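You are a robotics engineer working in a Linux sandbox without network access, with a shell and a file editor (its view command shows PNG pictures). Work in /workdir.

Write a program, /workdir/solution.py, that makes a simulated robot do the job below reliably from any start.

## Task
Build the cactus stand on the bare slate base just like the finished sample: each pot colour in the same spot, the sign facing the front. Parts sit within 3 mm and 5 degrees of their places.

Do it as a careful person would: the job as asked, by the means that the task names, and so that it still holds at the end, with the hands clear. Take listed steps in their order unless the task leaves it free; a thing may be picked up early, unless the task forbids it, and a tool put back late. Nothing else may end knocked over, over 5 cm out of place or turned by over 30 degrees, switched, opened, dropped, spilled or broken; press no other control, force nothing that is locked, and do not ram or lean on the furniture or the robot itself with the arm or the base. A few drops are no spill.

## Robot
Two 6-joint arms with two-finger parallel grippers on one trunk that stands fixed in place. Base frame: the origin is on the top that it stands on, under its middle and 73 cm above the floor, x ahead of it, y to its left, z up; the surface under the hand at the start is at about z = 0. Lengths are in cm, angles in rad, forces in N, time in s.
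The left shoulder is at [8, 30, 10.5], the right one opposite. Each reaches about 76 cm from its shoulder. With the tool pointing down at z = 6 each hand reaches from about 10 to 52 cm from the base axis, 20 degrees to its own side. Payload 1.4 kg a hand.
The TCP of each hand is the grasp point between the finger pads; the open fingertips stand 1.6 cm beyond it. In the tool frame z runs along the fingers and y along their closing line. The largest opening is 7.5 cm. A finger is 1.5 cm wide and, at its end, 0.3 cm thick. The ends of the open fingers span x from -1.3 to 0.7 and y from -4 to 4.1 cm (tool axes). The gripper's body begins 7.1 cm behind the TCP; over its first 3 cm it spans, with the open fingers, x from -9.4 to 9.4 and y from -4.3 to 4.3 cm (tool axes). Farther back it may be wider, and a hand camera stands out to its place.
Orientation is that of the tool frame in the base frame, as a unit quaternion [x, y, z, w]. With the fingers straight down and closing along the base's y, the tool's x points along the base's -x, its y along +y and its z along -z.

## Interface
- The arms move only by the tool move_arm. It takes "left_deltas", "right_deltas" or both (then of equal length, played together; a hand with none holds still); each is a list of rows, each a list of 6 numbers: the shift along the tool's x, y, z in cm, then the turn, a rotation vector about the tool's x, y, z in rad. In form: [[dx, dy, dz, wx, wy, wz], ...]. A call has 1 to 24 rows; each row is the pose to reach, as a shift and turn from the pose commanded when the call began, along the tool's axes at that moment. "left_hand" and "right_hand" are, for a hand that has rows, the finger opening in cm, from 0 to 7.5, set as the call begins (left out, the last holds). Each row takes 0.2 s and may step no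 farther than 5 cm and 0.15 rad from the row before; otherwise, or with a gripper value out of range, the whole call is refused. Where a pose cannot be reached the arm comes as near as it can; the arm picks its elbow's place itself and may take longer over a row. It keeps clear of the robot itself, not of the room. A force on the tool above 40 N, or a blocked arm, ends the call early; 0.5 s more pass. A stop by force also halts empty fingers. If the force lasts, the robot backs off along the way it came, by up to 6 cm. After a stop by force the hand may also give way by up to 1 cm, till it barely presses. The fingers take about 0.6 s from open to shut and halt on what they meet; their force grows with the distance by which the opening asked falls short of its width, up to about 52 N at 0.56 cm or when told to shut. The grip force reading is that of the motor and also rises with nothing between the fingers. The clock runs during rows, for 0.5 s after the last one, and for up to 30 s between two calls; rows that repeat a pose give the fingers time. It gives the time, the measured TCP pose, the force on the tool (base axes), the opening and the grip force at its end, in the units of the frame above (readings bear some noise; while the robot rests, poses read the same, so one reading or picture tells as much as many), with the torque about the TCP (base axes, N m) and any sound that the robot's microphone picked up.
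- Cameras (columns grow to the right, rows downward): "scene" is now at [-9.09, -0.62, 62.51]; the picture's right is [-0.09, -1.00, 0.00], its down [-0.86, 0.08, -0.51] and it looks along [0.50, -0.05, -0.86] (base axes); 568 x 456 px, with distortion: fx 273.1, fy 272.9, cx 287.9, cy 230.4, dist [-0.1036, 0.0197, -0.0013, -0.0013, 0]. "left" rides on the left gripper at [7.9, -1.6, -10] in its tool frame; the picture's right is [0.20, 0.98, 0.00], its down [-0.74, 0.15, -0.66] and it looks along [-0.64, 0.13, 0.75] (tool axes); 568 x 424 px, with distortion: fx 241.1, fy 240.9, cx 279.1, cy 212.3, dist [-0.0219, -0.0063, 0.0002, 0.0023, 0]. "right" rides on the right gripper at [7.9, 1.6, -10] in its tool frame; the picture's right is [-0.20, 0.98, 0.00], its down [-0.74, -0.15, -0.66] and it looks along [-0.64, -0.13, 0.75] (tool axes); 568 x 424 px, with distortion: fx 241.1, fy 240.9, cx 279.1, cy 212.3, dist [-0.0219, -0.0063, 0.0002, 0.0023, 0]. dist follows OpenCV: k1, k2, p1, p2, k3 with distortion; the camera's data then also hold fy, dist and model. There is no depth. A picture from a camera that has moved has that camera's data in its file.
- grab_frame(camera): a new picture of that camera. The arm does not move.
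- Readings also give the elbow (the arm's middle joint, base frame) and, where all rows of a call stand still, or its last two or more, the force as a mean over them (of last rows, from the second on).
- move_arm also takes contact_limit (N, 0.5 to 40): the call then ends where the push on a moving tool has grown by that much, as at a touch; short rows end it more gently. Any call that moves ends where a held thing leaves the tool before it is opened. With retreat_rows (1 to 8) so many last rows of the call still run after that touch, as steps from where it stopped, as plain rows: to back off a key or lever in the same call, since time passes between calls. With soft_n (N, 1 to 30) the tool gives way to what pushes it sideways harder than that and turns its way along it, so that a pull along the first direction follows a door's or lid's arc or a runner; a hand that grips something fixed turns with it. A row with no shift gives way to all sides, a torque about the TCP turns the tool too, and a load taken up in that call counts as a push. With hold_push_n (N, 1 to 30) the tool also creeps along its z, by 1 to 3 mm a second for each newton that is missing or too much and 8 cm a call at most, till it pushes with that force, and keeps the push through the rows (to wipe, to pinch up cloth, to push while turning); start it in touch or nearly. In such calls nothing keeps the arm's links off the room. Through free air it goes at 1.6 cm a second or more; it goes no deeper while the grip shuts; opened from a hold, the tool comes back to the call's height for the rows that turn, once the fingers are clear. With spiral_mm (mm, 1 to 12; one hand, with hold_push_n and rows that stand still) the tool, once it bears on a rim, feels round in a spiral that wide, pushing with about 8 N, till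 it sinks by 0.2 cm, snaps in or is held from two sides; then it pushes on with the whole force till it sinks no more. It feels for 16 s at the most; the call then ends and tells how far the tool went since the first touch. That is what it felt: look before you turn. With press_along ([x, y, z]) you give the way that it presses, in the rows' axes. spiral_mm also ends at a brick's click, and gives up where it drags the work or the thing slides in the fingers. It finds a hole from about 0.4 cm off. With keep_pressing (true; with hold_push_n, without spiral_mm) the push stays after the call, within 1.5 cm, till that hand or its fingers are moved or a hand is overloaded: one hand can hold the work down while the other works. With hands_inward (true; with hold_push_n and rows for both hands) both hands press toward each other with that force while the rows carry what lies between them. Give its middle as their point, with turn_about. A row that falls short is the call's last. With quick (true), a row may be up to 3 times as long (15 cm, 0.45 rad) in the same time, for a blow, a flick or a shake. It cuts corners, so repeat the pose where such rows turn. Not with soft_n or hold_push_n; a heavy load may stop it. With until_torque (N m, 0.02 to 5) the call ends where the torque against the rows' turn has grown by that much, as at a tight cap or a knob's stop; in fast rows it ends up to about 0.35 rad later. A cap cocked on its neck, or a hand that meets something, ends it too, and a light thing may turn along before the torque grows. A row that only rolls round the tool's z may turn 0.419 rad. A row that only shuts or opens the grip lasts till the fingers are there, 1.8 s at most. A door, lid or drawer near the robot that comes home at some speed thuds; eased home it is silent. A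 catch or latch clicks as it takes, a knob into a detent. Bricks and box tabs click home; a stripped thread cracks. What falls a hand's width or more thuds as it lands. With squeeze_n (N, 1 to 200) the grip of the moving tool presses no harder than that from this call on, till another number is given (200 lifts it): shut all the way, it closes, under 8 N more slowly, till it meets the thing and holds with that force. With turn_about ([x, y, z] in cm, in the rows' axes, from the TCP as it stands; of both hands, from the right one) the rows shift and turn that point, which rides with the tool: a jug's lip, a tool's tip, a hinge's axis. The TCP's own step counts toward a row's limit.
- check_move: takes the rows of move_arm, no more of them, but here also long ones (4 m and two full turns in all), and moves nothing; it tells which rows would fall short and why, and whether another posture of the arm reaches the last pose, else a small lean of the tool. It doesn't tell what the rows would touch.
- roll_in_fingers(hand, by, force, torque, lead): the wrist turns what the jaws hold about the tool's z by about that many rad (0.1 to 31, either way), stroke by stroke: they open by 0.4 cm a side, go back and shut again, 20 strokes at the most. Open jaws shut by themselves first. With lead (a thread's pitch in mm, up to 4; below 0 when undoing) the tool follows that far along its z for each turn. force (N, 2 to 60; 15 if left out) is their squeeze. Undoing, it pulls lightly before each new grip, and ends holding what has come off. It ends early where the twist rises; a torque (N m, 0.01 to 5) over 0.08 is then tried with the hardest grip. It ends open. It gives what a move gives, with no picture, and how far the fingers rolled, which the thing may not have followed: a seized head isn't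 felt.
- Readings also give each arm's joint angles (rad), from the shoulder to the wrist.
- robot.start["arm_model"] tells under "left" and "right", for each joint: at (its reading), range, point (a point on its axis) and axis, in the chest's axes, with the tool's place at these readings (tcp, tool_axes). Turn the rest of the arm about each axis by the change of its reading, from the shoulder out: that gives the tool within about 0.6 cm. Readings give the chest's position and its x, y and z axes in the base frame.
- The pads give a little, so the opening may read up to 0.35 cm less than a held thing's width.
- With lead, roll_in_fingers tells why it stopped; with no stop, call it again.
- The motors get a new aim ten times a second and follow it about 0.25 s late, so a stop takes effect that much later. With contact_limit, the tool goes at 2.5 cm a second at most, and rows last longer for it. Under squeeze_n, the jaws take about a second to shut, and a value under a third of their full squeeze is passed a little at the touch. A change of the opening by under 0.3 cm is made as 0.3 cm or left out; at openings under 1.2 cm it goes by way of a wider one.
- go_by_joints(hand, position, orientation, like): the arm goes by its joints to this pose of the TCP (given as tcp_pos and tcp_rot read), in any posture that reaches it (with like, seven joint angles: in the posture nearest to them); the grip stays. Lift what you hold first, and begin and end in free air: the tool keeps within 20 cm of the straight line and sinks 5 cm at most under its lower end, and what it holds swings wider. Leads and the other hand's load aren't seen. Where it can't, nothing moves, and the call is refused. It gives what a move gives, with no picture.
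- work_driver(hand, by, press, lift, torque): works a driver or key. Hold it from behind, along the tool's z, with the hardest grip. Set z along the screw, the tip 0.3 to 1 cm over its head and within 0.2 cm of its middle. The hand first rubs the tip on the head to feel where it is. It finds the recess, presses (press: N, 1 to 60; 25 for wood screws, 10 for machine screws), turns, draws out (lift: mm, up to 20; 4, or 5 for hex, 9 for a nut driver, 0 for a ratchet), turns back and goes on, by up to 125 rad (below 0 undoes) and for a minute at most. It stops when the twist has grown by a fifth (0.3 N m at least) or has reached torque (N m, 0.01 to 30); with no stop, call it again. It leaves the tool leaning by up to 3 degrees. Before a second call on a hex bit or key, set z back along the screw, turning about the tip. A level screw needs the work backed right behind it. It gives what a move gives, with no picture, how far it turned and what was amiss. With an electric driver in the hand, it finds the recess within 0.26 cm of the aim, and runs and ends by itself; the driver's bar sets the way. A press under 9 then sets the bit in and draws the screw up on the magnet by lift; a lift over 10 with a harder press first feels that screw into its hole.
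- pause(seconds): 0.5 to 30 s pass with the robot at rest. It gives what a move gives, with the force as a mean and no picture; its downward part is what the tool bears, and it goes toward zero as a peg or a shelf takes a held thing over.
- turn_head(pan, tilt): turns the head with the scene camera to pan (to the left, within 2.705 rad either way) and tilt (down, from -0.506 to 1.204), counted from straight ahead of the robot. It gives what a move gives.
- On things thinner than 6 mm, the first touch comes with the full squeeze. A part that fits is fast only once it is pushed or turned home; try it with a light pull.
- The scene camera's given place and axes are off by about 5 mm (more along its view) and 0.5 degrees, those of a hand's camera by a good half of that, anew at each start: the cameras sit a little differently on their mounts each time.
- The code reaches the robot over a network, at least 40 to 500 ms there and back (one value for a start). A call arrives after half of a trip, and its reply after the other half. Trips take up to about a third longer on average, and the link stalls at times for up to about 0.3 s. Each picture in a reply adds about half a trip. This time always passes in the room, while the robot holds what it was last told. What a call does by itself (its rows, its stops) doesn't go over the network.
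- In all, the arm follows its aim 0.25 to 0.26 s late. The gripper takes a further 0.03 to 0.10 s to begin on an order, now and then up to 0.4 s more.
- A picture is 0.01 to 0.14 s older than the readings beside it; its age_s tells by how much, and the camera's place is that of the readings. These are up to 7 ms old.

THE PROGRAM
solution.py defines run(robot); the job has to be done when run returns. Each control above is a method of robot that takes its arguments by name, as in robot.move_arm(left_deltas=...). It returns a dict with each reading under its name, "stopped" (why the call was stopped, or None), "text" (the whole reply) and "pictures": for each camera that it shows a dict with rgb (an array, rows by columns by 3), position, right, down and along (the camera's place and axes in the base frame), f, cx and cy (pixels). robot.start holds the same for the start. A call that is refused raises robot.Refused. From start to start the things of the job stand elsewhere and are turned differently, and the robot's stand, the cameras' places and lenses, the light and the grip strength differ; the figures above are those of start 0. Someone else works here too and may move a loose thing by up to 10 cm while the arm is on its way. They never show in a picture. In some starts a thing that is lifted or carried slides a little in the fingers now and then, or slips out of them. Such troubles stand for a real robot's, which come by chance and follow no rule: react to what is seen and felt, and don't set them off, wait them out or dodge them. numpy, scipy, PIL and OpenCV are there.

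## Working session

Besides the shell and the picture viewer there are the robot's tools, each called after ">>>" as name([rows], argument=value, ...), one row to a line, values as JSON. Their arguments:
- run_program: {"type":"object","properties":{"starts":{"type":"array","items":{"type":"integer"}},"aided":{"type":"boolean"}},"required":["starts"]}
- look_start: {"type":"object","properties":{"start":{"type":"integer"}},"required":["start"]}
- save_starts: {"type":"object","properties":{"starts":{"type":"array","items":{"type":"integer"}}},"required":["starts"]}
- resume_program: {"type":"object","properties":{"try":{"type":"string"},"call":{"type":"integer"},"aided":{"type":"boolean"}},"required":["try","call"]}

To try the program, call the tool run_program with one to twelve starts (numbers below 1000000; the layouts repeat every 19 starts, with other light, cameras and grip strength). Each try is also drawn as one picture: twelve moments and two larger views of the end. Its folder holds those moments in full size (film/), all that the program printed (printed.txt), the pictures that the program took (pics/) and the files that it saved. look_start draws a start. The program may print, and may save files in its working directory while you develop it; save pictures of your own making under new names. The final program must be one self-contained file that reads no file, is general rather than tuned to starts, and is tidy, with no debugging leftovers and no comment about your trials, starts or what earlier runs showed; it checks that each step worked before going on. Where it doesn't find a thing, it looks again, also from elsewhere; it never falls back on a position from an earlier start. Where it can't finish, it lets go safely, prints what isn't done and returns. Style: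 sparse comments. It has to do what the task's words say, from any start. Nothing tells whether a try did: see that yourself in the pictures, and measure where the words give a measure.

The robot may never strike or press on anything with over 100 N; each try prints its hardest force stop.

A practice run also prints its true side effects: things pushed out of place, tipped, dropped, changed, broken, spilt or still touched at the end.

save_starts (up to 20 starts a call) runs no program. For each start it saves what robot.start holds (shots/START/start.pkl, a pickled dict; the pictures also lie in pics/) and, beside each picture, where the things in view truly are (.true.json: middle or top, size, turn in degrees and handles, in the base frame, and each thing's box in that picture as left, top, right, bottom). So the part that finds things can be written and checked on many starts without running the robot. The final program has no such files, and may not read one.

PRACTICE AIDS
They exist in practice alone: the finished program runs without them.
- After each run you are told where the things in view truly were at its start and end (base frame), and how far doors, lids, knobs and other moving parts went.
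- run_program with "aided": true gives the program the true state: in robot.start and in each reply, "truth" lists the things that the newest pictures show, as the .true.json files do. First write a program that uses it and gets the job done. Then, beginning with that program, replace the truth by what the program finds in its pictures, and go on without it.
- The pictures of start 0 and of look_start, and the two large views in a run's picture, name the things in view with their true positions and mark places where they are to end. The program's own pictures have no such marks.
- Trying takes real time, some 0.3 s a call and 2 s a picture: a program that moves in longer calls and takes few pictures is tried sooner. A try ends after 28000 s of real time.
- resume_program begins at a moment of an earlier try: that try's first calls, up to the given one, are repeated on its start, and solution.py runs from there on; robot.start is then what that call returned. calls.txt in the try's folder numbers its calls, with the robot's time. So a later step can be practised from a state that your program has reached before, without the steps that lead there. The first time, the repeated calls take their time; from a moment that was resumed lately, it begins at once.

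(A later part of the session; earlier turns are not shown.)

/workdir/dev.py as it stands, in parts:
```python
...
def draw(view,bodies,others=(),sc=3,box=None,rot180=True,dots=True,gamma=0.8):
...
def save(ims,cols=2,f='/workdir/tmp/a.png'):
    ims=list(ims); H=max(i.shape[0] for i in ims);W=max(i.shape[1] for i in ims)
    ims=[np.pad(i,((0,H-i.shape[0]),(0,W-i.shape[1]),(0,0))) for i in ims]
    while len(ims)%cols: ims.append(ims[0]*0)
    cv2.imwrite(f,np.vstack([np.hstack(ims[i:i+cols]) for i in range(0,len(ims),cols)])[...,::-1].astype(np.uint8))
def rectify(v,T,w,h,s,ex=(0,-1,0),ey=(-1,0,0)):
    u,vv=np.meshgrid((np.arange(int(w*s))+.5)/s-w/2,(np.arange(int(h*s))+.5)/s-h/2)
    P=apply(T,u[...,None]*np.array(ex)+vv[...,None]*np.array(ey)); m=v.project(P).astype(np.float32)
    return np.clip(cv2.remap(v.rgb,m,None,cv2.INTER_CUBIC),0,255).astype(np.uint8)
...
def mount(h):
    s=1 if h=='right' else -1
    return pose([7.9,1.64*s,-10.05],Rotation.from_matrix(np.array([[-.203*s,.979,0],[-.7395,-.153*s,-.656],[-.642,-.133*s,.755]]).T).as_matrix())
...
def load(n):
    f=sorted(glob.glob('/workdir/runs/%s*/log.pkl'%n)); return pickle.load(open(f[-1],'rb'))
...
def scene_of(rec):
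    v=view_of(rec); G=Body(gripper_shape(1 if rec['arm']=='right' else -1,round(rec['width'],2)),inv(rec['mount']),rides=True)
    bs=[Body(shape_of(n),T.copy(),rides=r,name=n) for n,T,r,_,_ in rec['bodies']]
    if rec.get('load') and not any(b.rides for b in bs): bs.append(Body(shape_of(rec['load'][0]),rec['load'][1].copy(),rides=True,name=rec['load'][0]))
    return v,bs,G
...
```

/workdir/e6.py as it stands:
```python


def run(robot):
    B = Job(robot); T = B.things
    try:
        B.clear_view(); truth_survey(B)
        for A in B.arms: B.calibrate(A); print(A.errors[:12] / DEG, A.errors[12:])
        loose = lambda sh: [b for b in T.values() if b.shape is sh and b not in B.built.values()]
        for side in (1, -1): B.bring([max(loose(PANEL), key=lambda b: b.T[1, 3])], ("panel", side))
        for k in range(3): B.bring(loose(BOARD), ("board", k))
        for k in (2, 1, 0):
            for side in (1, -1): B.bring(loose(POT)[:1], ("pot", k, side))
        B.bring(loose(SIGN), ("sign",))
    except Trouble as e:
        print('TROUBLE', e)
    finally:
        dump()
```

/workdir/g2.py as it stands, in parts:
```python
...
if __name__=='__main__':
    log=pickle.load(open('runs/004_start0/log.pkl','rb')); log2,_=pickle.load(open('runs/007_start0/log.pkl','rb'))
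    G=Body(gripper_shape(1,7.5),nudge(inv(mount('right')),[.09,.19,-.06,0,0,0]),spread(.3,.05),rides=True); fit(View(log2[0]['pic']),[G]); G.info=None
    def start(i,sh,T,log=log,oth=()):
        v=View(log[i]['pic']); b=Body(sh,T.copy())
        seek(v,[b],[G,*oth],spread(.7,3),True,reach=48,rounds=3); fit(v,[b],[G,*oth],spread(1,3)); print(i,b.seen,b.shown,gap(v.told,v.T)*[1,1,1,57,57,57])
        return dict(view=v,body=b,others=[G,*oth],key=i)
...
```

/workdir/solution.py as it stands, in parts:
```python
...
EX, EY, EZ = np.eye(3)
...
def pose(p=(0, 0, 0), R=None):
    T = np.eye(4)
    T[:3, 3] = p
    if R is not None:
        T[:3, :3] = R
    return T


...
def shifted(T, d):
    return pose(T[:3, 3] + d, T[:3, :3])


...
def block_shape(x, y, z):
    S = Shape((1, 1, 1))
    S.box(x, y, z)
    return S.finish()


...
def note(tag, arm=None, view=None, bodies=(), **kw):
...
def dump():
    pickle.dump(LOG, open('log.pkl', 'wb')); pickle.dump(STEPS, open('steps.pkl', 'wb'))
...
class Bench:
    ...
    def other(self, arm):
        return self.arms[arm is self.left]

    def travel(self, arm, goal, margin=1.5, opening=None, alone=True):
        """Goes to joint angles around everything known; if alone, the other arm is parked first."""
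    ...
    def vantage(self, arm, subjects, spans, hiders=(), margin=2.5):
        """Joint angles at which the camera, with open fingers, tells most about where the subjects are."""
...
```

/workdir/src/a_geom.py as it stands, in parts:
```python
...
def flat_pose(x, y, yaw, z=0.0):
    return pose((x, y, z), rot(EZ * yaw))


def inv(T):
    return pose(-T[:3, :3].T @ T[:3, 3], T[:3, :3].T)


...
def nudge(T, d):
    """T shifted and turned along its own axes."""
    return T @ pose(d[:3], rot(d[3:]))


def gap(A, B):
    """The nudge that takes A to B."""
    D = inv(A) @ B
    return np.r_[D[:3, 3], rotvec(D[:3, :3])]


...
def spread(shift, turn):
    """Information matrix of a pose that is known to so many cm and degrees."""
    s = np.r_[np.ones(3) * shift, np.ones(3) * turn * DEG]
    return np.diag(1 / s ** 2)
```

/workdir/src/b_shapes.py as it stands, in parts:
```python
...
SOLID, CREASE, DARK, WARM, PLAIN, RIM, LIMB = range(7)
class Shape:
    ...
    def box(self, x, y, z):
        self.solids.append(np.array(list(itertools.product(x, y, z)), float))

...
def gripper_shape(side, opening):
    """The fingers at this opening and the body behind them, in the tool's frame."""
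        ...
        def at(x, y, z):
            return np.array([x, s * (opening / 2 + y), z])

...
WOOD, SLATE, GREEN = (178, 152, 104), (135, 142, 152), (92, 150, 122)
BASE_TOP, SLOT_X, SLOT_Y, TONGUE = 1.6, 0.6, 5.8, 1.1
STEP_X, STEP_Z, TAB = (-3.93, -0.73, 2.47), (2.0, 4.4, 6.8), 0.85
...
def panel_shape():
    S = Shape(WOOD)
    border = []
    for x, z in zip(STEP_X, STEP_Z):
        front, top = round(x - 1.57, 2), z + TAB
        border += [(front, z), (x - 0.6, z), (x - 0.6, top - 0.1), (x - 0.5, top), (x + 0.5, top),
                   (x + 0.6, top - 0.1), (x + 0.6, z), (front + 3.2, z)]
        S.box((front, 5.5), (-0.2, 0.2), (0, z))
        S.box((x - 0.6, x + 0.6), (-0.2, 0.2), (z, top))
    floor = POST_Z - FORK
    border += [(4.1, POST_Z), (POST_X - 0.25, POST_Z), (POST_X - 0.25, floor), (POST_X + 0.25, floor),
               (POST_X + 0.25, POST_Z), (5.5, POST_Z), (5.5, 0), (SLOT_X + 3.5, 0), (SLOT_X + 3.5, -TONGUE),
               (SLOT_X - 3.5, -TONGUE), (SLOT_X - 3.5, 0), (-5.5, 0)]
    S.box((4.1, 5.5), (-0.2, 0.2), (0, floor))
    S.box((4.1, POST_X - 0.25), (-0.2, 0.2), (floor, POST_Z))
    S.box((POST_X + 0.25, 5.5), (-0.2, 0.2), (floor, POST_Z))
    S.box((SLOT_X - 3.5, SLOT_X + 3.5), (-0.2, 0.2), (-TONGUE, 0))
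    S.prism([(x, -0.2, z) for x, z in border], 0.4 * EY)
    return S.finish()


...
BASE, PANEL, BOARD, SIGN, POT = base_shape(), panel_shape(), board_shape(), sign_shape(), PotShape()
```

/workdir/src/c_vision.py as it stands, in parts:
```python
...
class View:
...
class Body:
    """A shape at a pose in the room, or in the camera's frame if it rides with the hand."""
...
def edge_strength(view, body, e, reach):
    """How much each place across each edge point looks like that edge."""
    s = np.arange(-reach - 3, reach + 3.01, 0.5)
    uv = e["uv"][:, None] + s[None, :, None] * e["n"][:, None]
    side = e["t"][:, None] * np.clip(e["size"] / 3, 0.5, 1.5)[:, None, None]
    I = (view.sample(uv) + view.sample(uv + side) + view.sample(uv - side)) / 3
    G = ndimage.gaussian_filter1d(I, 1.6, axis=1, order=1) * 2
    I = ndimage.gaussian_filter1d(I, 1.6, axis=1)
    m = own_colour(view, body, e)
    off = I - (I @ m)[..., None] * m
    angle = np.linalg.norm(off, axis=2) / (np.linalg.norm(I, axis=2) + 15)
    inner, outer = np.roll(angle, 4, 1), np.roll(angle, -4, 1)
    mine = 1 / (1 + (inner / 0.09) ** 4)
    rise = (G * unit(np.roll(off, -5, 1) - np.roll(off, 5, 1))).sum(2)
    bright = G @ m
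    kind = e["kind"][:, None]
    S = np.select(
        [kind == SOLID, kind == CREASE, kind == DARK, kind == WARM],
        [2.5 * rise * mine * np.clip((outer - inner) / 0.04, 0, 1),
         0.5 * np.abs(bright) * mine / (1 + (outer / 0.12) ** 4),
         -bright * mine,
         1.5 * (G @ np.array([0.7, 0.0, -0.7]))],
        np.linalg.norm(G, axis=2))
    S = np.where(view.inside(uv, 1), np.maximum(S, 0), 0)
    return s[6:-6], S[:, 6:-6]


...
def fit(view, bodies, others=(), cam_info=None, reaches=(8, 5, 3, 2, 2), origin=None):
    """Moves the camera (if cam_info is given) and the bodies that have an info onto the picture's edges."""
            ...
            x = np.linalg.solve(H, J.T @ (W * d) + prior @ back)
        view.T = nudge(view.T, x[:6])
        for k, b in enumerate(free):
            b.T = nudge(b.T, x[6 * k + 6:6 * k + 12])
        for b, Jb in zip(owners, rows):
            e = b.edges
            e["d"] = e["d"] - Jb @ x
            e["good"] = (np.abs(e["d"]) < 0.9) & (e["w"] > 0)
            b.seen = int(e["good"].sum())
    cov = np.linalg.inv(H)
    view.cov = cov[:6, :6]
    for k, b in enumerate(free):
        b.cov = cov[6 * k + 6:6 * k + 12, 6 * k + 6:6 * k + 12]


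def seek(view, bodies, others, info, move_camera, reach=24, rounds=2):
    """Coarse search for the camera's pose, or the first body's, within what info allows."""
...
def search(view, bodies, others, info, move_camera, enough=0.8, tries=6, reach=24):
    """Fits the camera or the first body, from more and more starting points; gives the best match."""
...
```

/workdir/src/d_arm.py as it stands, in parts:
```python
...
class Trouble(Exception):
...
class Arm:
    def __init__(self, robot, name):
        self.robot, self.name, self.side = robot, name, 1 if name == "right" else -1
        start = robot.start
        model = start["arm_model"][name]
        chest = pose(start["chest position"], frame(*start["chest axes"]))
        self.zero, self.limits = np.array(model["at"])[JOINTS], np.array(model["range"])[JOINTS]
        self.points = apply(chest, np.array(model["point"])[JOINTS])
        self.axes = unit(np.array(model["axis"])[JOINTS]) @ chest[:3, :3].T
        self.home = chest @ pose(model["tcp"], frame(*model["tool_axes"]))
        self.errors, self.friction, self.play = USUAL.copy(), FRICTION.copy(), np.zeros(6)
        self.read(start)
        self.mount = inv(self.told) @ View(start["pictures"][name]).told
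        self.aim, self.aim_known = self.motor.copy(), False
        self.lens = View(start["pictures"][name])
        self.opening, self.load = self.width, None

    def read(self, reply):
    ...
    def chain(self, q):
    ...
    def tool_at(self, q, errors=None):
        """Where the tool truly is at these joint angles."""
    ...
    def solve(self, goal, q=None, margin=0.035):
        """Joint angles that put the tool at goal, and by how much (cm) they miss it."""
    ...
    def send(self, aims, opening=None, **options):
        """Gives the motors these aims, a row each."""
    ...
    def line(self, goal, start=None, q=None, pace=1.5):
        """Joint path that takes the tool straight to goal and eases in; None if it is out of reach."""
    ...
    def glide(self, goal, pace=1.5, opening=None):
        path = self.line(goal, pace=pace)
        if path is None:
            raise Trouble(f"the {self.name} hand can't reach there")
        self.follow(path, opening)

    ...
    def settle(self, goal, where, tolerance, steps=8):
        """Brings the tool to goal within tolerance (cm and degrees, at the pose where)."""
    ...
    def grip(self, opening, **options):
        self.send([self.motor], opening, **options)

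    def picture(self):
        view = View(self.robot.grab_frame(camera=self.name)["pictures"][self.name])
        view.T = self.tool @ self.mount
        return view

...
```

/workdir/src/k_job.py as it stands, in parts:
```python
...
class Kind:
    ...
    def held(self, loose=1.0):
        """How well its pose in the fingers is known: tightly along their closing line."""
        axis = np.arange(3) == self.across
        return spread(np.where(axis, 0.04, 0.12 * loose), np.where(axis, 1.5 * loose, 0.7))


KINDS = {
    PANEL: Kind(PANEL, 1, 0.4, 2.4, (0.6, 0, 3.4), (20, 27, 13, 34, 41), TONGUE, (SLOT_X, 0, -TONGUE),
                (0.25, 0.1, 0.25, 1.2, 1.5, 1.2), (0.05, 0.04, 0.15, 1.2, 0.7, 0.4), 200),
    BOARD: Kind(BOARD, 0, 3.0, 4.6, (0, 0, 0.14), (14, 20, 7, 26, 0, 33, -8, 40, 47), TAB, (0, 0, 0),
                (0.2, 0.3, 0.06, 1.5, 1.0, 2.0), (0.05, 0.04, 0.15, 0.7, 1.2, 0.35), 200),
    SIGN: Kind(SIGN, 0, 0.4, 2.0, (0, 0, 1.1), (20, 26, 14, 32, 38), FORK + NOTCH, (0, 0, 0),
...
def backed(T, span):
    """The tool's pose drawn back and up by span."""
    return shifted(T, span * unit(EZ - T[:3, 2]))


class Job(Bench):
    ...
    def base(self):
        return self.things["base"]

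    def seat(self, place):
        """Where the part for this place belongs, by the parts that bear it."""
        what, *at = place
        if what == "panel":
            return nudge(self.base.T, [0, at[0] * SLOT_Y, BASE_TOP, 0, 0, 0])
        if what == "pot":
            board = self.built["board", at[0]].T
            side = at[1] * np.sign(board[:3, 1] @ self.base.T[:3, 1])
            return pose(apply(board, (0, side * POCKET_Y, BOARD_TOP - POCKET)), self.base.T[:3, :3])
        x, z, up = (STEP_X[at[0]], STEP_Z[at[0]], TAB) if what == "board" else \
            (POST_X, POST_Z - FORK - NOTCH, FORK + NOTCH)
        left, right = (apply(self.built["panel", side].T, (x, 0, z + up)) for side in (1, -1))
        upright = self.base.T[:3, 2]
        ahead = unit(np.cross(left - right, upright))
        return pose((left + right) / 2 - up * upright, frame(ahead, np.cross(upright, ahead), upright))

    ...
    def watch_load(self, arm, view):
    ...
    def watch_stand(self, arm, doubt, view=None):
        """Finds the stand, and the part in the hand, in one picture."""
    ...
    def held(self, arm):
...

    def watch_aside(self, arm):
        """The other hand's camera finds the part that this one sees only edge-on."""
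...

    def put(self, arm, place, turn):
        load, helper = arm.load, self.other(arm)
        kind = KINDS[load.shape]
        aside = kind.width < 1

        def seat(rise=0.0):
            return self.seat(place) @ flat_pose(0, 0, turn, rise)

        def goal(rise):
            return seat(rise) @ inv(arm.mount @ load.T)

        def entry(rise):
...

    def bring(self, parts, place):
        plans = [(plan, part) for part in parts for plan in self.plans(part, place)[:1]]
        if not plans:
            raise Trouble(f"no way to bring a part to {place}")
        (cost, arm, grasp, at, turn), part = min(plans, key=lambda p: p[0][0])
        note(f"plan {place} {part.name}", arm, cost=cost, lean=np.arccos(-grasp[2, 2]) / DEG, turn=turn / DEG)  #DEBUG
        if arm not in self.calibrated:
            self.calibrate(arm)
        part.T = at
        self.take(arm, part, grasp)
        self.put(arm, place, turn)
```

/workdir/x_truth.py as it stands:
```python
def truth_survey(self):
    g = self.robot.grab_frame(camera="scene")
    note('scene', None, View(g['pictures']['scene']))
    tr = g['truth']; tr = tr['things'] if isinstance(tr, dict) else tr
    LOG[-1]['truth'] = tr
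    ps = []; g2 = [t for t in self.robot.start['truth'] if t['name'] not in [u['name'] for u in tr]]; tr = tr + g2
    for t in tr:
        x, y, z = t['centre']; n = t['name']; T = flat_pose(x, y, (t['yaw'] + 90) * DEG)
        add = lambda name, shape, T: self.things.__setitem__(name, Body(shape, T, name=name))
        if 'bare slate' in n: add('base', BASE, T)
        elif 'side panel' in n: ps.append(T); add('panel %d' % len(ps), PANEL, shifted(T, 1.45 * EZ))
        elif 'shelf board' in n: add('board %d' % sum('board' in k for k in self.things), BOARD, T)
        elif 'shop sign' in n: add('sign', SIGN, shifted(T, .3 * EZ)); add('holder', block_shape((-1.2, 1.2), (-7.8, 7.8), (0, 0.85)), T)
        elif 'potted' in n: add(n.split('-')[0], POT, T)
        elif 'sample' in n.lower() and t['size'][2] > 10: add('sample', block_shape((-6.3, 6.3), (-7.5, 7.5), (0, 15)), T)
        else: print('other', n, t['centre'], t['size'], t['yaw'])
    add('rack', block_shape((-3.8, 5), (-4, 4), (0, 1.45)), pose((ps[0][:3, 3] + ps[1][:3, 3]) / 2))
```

View /workdir/tmp/a.png

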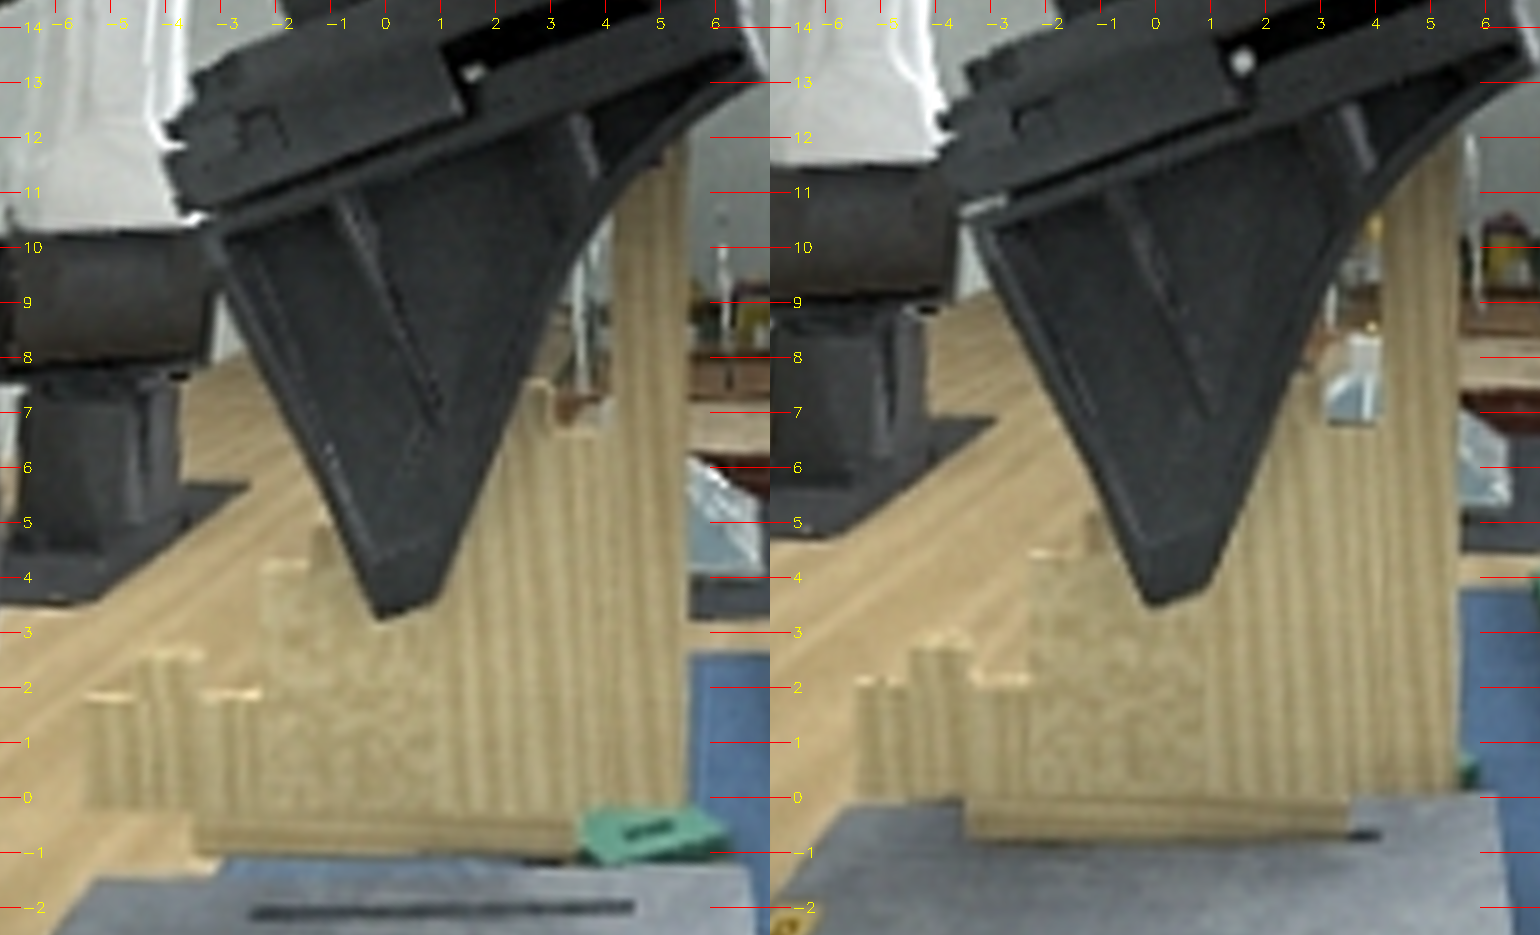

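```bash
cd /workdir && cat > t3.py <<'E'
from g2 import *
log=pickle.load(open('runs/004_start0/log.pkl','rb'))
G=Body(gripper_shape(1,7.5),nudge(inv(mount('right')),[.09,.19,-.06,0,0,0]),rides=True)
ims=[]
for i in (10,11,12,13):
    v=View(log[i]['pic']); b=Body(PANEL,flat_pose(44.8,4.5,0,1.4))
    seek(v,[b],[G],spread(.7,3),True,reach=48,rounds=3); fit(v,[b],[G],spread(1,3)); print(i,b.seen,b.shown,(inv(b.T)@v.T)[:3,3])
    if i in (11,13):
        T=nudge(b.T,[0,-0.2 if (inv(b.T)@v.T)[1,3]<0 else .2,6,0,0,0]); s=55
        im=rectify(v,T,14,17,s,ex=(1,0,0),ey=(0,0,-1))
        for x in range(-6,7): cv2.line(im,(int((x+7)*s),0),(int((x+7)*s),12),(255,0,0),1); cv2.putText(im,str(x),(int((x+7)*s)-5,28),0,.5,(255,255,0),1)
        for z in range(-2,15): cv2.line(im,(0,int((8.5+6-z)*s)),(20,int((8.5+6-z)*s)),(255,0,0),1); cv2.line(im,(14*s-60,int((8.5+6-z)*s)),(14*s,int((8.5+6-z)*s)),(255,0,0),1); cv2.putText(im,str(z),(22,int((8.5+6-z)*s)+5),0,.5,(255,255,0),1)
        ims.append(im)
save(ims,2)
E
python t3.py; grep -rl -i "sample" shots/*/pics/*.true.json | head; grep -i -h -o '"name": "[^"]*"' shots/*/pics/*.true.json | sort | uniq -c; ls runs/012_start0
```

```text
10 251 384 [-15.451 -14.317  13.976]
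11 263 388 [ -8.101 -18.522  12.432]
12 240 362 [ -8.263 -16.925  14.031]
13 212 347 [ -1.774 -19.026  13.515]
shots/10/pics/000_left.true.json
shots/10/pics/000_right.true.json
shots/10/pics/000_scene.true.json
shots/11/pics/000_left.true.json
shots/11/pics/000_right.true.json
shots/11/pics/000_scene.true.json
shots/12/pics/000_left.true.json
shots/12/pics/000_right.true.json
shots/12/pics/000_scene.true.json
shots/15/pics/000_left.true.json
     57 "name": "bare slate base"
     57 "name": "black-potted cactus"
     57 "name": "blue-potted cactus"
     33 "name": "finished sample stand"
     18 "name": "glazed roof"
     57 "name": "gold finial"
      9 "name": "little potting table"
     57 "name": "little shop sign"
     51 "name": "pink-potted cactus"
    171 "name": "plant shelf board"
     57 "name": "red-potted cactus"
      9 "name": "seedling trough"
    114 "name": "stepped side panel"
     51 "name": "white eaves frame"
     57 "name": "white-potted cactus"
     57 "name": "yellow-potted cactus"
calls.txt
film
film.png
log.pkl
log.txt
pics
printed.txt
solution.py
steps.pkl
```

View /workdir/tmp/a.png

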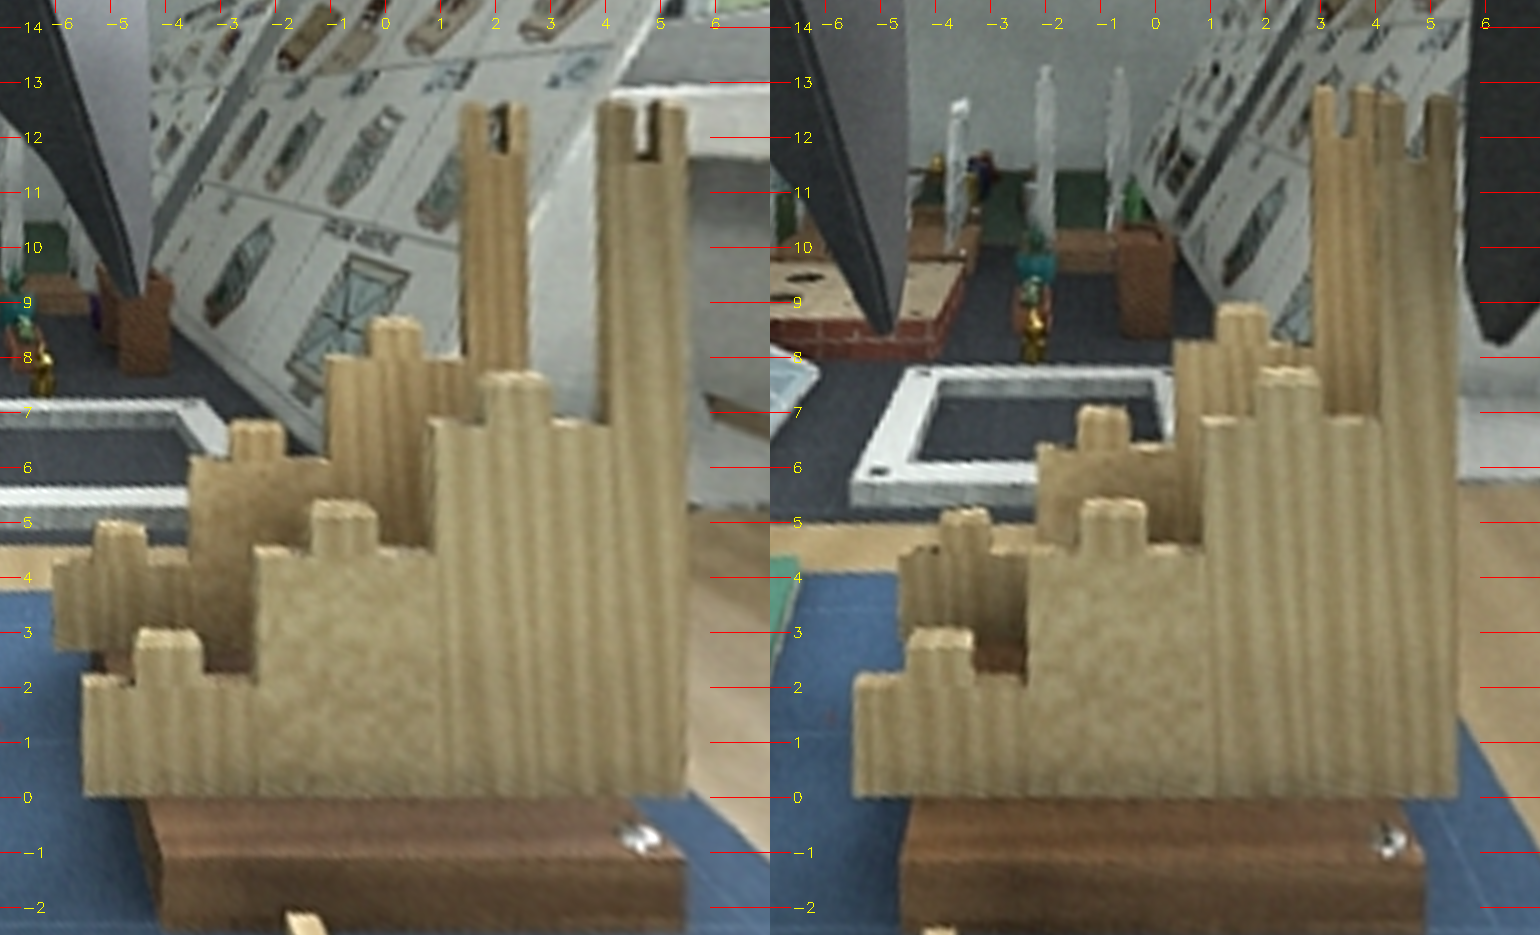

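```bash
cd /workdir && head -8 runs/012_start0/calls.txt | cut -c1-200; tail -2 runs/012_start0/calls.txt | cut -c1-200; python - <<'E'
import json
for s in (10,11,12):
    d=json.load(open(f'/workdir/shots/{s}/pics/000_scene.true.json'))
    print([t for t in d['things'] if 'sample' in t['name']])
E
python - <<'E'
import re
p='/workdir/src/b_shapes.py'; s=open(p).read()
s=s.replace("BASE_TOP, SLOT_X, SLOT_Y, TONGUE = 1.6, 0.6, 5.8, 1.1","BASE_TOP, SLOT_X, SLOT_Y, TONGUE = 1.6, 0.6, 5.8, 0.82")
s=s.replace("""(5.5, 0), (SLOT_X + 3.5, 0), (SLOT_X + 3.5, -TONGUE),
               (SLOT_X - 3.5, -TONGUE), (SLOT_X - 3.5, 0), (-5.5, 0)]""","""(5.5, 0), (3.5, 0), (3.5, -TONGUE),
               (-3.5, -TONGUE), (-3.5, 0), (-5.5, 0)]""")
s=s.replace("S.box((SLOT_X - 3.5, SLOT_X + 3.5), (-0.2, 0.2), (-TONGUE, 0))","S.box((-3.5, 3.5), (-0.2, 0.2), (-TONGUE, 0))")
open(p,'w').write(s)
p='/workdir/src/k_job.py'; s=open(p).read()
s=s.replace("TONGUE, (SLOT_X, 0, -TONGUE)","TONGUE, (0, 0, -TONGUE)").replace("nudge(self.base.T, [0, at[0] * SLOT_Y","nudge(self.base.T, [SLOT_X, at[0] * SLOT_Y")
open(p,'w').write(s)
p='/workdir/src/c_vision.py'; s=open(p).read()
s=s.replace("""    kind = e["kind"][:, None]
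    S = np.select(
        [kind == SOLID, kind == CREASE, kind == DARK, kind == WARM],
        [2.5 * rise * mine * np.clip((outer - inner) / 0.04, 0, 1),
         0.5 * np.abs(bright) * mine / (1 + (outer / 0.12) ** 4),
""","""    shade = 0.5 * np.abs(bright) * mine / (1 + (outer / 0.12) ** 4)
    kind, middle = e["kind"][:, None], len(s) // 2
    e["blank"] = (e["kind"] <= CREASE) & (np.maximum(inner, outer)[:, middle] < 0.08)
    S = np.select(
        [kind == SOLID, kind == CREASE, kind == DARK, kind == WARM],
        [np.maximum(2.5 * rise * mine * np.clip((outer - inner) / 0.04, 0, 1), 0.6 * shade),
         shade,
""")
s=s.replace("""            b.seen = int(e["good"].sum())
""","""            b.seen = int(e["good"].sum())
            b.shown = len(Jb) - int(0.6 * (e["blank"] & ~e["good"]).sum())
""")
open(p,'w').write(s)
E
cat > t3.py <<'E'
exec(open('/workdir/dev.py').read())
L=load('012'); ims=[]
for i in (27,30,35,47,58,66+1):
    v,bs,G=scene_of(L[i]); p=bs[0]
    h=[r for r in L[:i] if r['tag']=='stand'][-1]
    H=Body(gripper_shape(-1,0.34),h['tool'])
    T0=p.T.copy(); sc=search(v,[p],[G,H]+bs[1:],KINDS[PANEL].held(3),False,0.75,4)
    print(i,sc,p.seen,p.shown,gap(T0,p.T)*[1,1,1,57,57,57],'in hand',gap(h['tool']@h['mount']@h['load'][1],p.T)*[1,1,1,57,57,57],'on base',gap(bs[1].T,p.T)*[1,1,1,57,57,57])
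    ims.append(draw(v,[p],[G,H]+bs[1:],sc=4,box='auto'))
save(ims,3)
E
python t3.py
```

```text
1 3.4 s move_arm
2 4.2 s go_by_joints
3 7.7 s move_arm
4 8.5 s go_by_joints
5 8.6 s grab_frame
6 13.9 s move_arm
7 14.0 s grab_frame
8 16.4 s move_arm
103 142.9 s grab_frame
104 143.2 s grab_frame
[{'name': 'finished sample stand', 'centre': [50.8, -32.8, 7.5], 'size': [15.0, 12.6, 15.0], 'yaw': -122.0, 'tilt': 0, 'foot_top_z': [0.0, 15.0], 'box': [294, 112, 354, 185]}]
[{'name': 'finished sample stand', 'centre': [46.0, -36.2, 7.5], 'size': [15.0, 12.6, 15.0], 'yaw': -109.0, 'tilt': 0, 'foot_top_z': [0.0, 15.0], 'box': [307, 52, 372, 136]}]
[{'name': 'finished sample stand', 'centre': [48.3, -30.3, 7.5], 'size': [15.0, 12.6, 15.0], 'yaw': -77.0, 'tilt': 0, 'foot_top_z': [0.0, 15.0], 'box': [290, 127, 356, 198]}]
27 0.7973568281938326 181 227 [ 0.008  0.001 -0.268 -0.031 -0.054  0.198] in hand [ 0.074  0.003 -0.285 -0.006  0.508  0.197] on base [-0.379  5.858  3.443  0.584  0.957 -0.132]
30 0.7853881278538812 172 219 [ 0.015  0.    -0.015 -0.047 -0.165  0.057] in hand [ 0.186 -0.002 -0.353 -0.026  0.661  0.166] on base [ 0.131  6.043  2.429 -0.08   0.733  0.346]
35 0.8209606986899564 188 229 [ 0.035  0.001 -0.07  -0.085 -0.316  0.287] in hand [ 0.029 -0.001 -0.299 -0.087  0.491  0.42 ] on base [ 0.118  5.8    2.483 -1.405  0.575 -0.165]
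47 0.8552036199095022 189 221 [ 0.014  0.001 -0.073 -0.064 -0.06   0.292] in hand [ 0.028 -0.    -0.224 -0.059  0.483  0.615] on base [ 0.029  5.762  2.422 -1.474  0.875  0.448]
58 0.8559322033898306 202 236 [ 0.018  0.005 -0.02  -0.115 -0.078  0.152] in hand [ 0.05   0.003 -0.233 -0.188  0.476  0.267] on base [-0.011  5.862  2.496 -0.729  0.282 -0.336]
67 0.834061135371179 191 229 [ 0.014  0.001 -0.054 -0.141 -0.08   0.218] in hand [ 0.041 -0.001 -0.237 -0.193  0.464  0.399] on base [ 0.068  5.766  2.484 -0.314  0.24   0.356]
```

View /workdir/tmp/a.png

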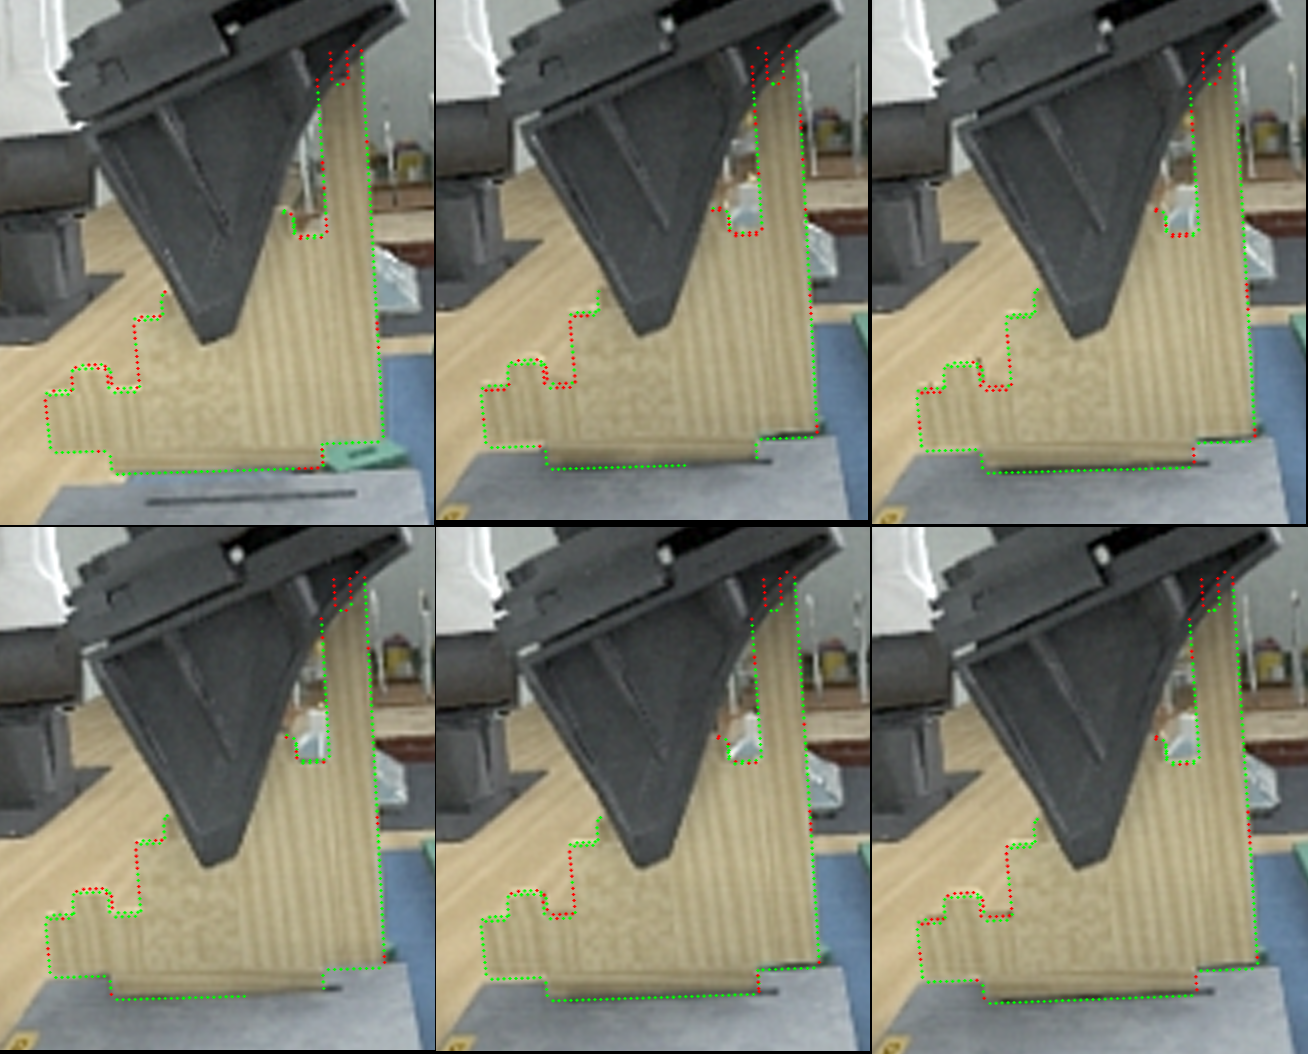

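```bash
cd /workdir
cat > x_dev.py <<'E'


class Counted:
    def __init__(self, robot, n=0): self._r, self.n = robot, n
    def __getattr__(self, k):
        v = getattr(self._r, k)
        if k in ('start', 'Refused') or not callable(v): return v
        def call(**kw):
            self.n += 1
            out = v(**kw)
            self.last = out
            return out
        return call

NAMED = ('BASE', 'PANEL', 'BOARD', 'SIGN', 'POT', 'SAMPLE', 'RACK', 'HOLDER')
def snapshot(job, tag, **extra):
    class P(pickle.Pickler):
        def persistent_id(self, o):
            if o is job.robot: return 'robot'
            for k in NAMED:
                if k in globals() and o is globals()[k]: return k
            if isinstance(o, type) and globals().get(o.__name__) is o: return o.__name__
    with open('snap_%03d_%s.pkl' % (job.robot.n, tag), 'wb') as f: P(f).dump((job.robot.n, job, extra))
    note('snapshot %d %s' % (job.robot.n, tag))

def restore(robot):
    import base64, io, zlib
    R = Counted(robot)
    class U(pickle.Unpickler):
        def persistent_load(self, k): return R if k == 'robot' else globals()[k]
    R.n, job, extra = U(io.BytesIO(zlib.decompress(base64.b64decode(STATE)))).load()
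    return job, extra
E
cat > mk.py <<'E'
import sys,glob,base64,zlib
parts=[open(f).read() for f in sorted(glob.glob('/workdir/src/[a-z]_*.py'))]
state=None
for a in sys.argv[1:]:
    if a.endswith('.pkl'): state=base64.b64encode(zlib.compress(open(a,'rb').read())).decode()
    else: parts.append(open(a).read())
if len(sys.argv)>1: parts.append('\nSTATE = %r\n'%state)
open('/workdir/solution.py','w').write(''.join(parts))
import py_compile; py_compile.compile('/workdir/solution.py',doraise=True)
E
python - <<'E'
p='/workdir/src/d_arm.py'; s=open(p).read()
s=s.replace("""        self.lens = View(start["pictures"][name])
""","""        self.lens = View(start["pictures"][name])
        self.lens.rgb = None
""")
open(p,'w').write(s)
p='/workdir/x_truth.py'; s=open(p).read()
s=s.replace("block_shape((-3.8, 5), (-4, 4), (0, 1.45))","block_shape((-4.6, 4.6), (-4.6, 4.6), (0, 1.35))").replace("shifted(T, 1.45 * EZ)","shifted(T, 1.35 * EZ)")
open(p,'w').write(s)
p='/workdir/src/k_job.py'; s=open(p).read()
a=s.index("    def put(self"); b=s.index("    def bring(")
s=s[:a]+'''    def put(self, arm, place, turn):
        Placing(self, arm, place, turn).run()

'''+s[b:]
open(p,'w').write(s)
E
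cat > src/j_place.py <<'E'


# ---------------------------------------------------------------- putting a part in its place

class Placing:
    def __init__(self, job, arm, place, turn):
        self.job, self.arm, self.place, self.turn = job, arm, place, turn
        self.kind = KINDS[arm.load.shape]
        self.aside = self.kind.width < 1

    def seat(self, rise=0.0):
        return self.job.seat(self.place) @ flat_pose(0, 0, self.turn, rise)

    def goal(self, rise, off=np.zeros(6)):
        """The tool's pose with the part so far above its seat, and nudged about its leading end."""
        entry = pose(self.kind.entry)
        return nudge(self.seat(rise) @ entry, off) @ inv(self.arm.mount @ self.arm.load.T @ entry)

    def entry(self, rise=0.0):
        return self.seat(rise) @ pose(self.kind.entry)

    def error(self):
        """Where the part's leading end is, from its seat."""
        return gap(self.entry(), self.job.held(self.arm).T @ pose(self.kind.entry))

    def look(self, doubt=0.1):
        view = self.arm.picture()
        found = self.job.watch_stand(self.arm, doubt, view)
        if found and self.aside and self.job.watch_aside(self.arm):
            self.job.watch_load(self.arm, view)
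        return found

    def lever(self):
        """How far the part's leading end rises for a radian of the shoulder."""
        _, axes, points = self.arm.chain(self.arm.q)
        return np.cross(axes[1], self.entry()[:3, 3] - points[1])[2]

    def above(self, rise):
        """The pose from which the shoulder alone brings the part down onto its rim."""
        q = self.arm.solve(self.goal(self.kind.depth), self.arm.q)[0]
        q[1] += rise / self.lever()
        return self.arm.tool_at(q)

    def tell(self, tag):
        note(tag, self.arm, e=self.error() * [1, 1, 1, 57, 57, 57], f=self.arm.force, off=((self.arm.aim - self.arm.motor) * 1000).round())

    def arrive(self):
        job, arm, helper = self.job, self.arm, self.job.other(self.arm)
        job.travel(arm, arm.solve(self.goal(self.kind.depth + 1.5))[0])
        if not job.watch_stand(arm, 1.0):
            raise Trouble("the stand isn't where it was")
        if self.aside:
            q = job.vantage(helper, [job.held(arm), job.base], (24, 30, 36))
            job.travel(helper, q, 2.5, 7.5, alone=False)
            job.watch_aside(arm)

    def align(self):
        arm, kind = self.arm, self.kind
        arm.glide(self.above(0.3), 0.7)
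        for _ in range(3):
            self.look()
            if arm.settle(self.above(0.2), self.entry(kind.depth), np.array(kind.put) * 1.3, 0) < 1:
                break
            arm.settle(self.above(0.2), self.entry(kind.depth), kind.put)

    def release(self):
        job, arm = self.job, self.arm
        part = Body(arm.load.shape, self.seat(), name=arm.load.name)
        arm.grip(self.kind.width + 1.2)
        arm.load = None
        job.things[part.name] = job.built[self.place] = part
        arm.glide(backed(arm.tool, 1.0), 0.5)
        job.travel(arm, arm.solve(backed(arm.tool, 3.0), arm.q)[0], 0.3)
        job.watch_stand(arm, 0.3)

    def run(self):
        arm, kind = self.arm, self.kind
        self.arrive()
        snapshot(self.job, "hover", P=self)
        self.align()
        snapshot(self.job, "aligned", P=self)
        self.tell("aligned")
        aim = arm.motor + np.clip(0.5 * (arm.aim - arm.motor), -arm.friction / 2, arm.friction / 2)
        aim[1] = arm.motor[1] - np.sign(self.lever()) * arm.friction[1]
        for push in (0.4, 0.4, 0.4, 0.4):
            aim[1] -= push / self.lever()
            arm.send([aim])
            self.tell("down")
            if self.error()[2] < kind.depth - 0.25:
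                break
        self.look()
        self.tell("rim")
        raise Trouble("enough")
E
python mk.py x_dev.py x_truth.py e6.py && sed -i 's/B = Job(robot); T = B.things/B = Job(Counted(robot)); T = B.things/' e6.py && python mk.py x_dev.py x_truth.py e6.py
```

```text
(no output)
```

>>> run_program(starts=[0], aided=true)

```text
start 0: the program ran to its end; ended at 117 s after 73 calls; force stops 0; side effects: cs side0 is still touched; picture: runs/013_start0/film.png
truly, at the start (base frame, cm): bare slate base middle [25.5, -10.6, 0.8], turned -88.0 degrees; stepped side panel middle [44.8, 9.5, 7.2], turned -90.0 degrees; stepped side panel middle [44.8, 4.5, 7.2], turned -90.0 degrees; plant shelf board middle [8.3, -7.2, 0.4], turned 98.0 degrees; plant shelf board middle [26.4, 5.5, 0.4], turned -59.0 degrees; plant shelf board middle [34.9, 7.5, 0.4], turned -84.0 degrees; red-potted cactus middle [19.4, -23.7, 1.5], turned -116.0 degrees; pink-potted cactus middle [15.0, -17.7, 2.3], turned -87.0 degrees; yellow-potted cactus middle [28.0, -26.0, 1.7], turned -133.0 degrees; blue-potted cactus middle [30.2, -30.9, 1.5], turned -61.0 degrees; black-potted cactus middle [37.3, -18.5, 2.3], turned -165.0 degrees; white-potted cactus middle [35.6, -27.3, 2.0], turned -75.0 degrees; little shop sign middle [41.5, -7.5, 1.7], turned -90.0 degrees; white eaves frame middle [42.3, 25.5, 0.4], turned -90.0 degrees; gold finial middle [41.6, 35.5, 1.3], turned 90.0 degrees; glazed roof middle [27.3, 26.0, 3.2], turned -90.0 degrees
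truly, at the end (base frame, cm): bare slate base middle [25.5, -10.6, 0.8], turned -88.0 degrees; stepped side panel middle [25.9, -4.7, 8.3], turned -87.0 degrees; stepped side panel middle [44.8, 4.5, 7.2], turned -90.0 degrees; plant shelf board middle [8.3, -7.2, 0.4], turned 98.0 degrees; plant shelf board middle [26.4, 5.5, 0.4], turned -59.0 degrees; plant shelf board middle [34.9, 7.5, 0.4], turned -84.0 degrees; red-potted cactus middle [19.4, -23.7, 1.5], turned -116.0 degrees; pink-potted cactus middle [15.0, -17.7, 2.3], turned -87.0 degrees; yellow-potted cactus middle [28.0, -26.0, 1.7], turned -133.0 degrees; blue-potted cactus middle [30.2, -30.9, 1.5], turned -61.0 degrees; black-potted cactus middle [37.3, -18.5, 2.3], turned -165.0 degrees; white-potted cactus middle [35.6, -27.3, 2.0], turned -75.0 degrees; little shop sign middle [41.5, -7.5, 1.7], turned -90.0 degrees; orange crate kit middle [32.3, -43.0, 0.9], turned -88.0 degrees; green cactus kit middle [24.3, -43.0, 0.9], turned -88.0 degrees; finished sample stand middle [54.6, -27.9, 7.5], turned -116.0 degrees
truly, parts that move: brown mailer left inner wall turns from 90 (shut) to 0 (open) degrees: 0 at the start, 0 to 0 on the way, 0 at the end; brown mailer left lid wing turns from 90 (shut) to 0 (open) degrees: 0 at the start, 0 to 0 on the way, 0 at the end; brown mailer left back ear turns from 90 (shut) to 0 (open) degrees: 0 at the start, 0 to 0 on the way, 0 at the end
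other green cactus kit [24.3, -43.0, 0.9] [7.5, 4.5, 1.8] -88.0
other brick plinth [29.5, 42.0, 1.0] [13.2, 14.8, 2.0] -90.0
other orange crate kit [32.3, -43.0, 0.9] [8.5, 5.0, 1.7] -88.0
other white eaves frame [42.3, 25.5, 0.4] [12.4, 12.4, 0.8] -90.0
other gold finial [41.6, 35.5, 1.3] [1.2, 1.2, 2.5] 90.0
other glazed roof [27.3, 26.0, 3.2] [9.9, 9.9, 6.4] -90.0
[-1.19  0.    0.39  2.51 -2.81  2.95  0.    0.25  0.13  0.24  1.75 -1.33] [ 0.07 -0.02 -0.01 -0.   -0.   -0.    1.1   0.54 -0.04  0.   -0.   -0.  ]
[-0.58 -0.38  0.78  2.32  0.87 -0.55  0.    0.43 -0.26  1.42  2.26 -1.97] [ 0.1  -0.   -0.13  0.   -0.   -0.    0.87  0.16 -0.12  0.   -0.    0.01]
TROUBLE enough
```

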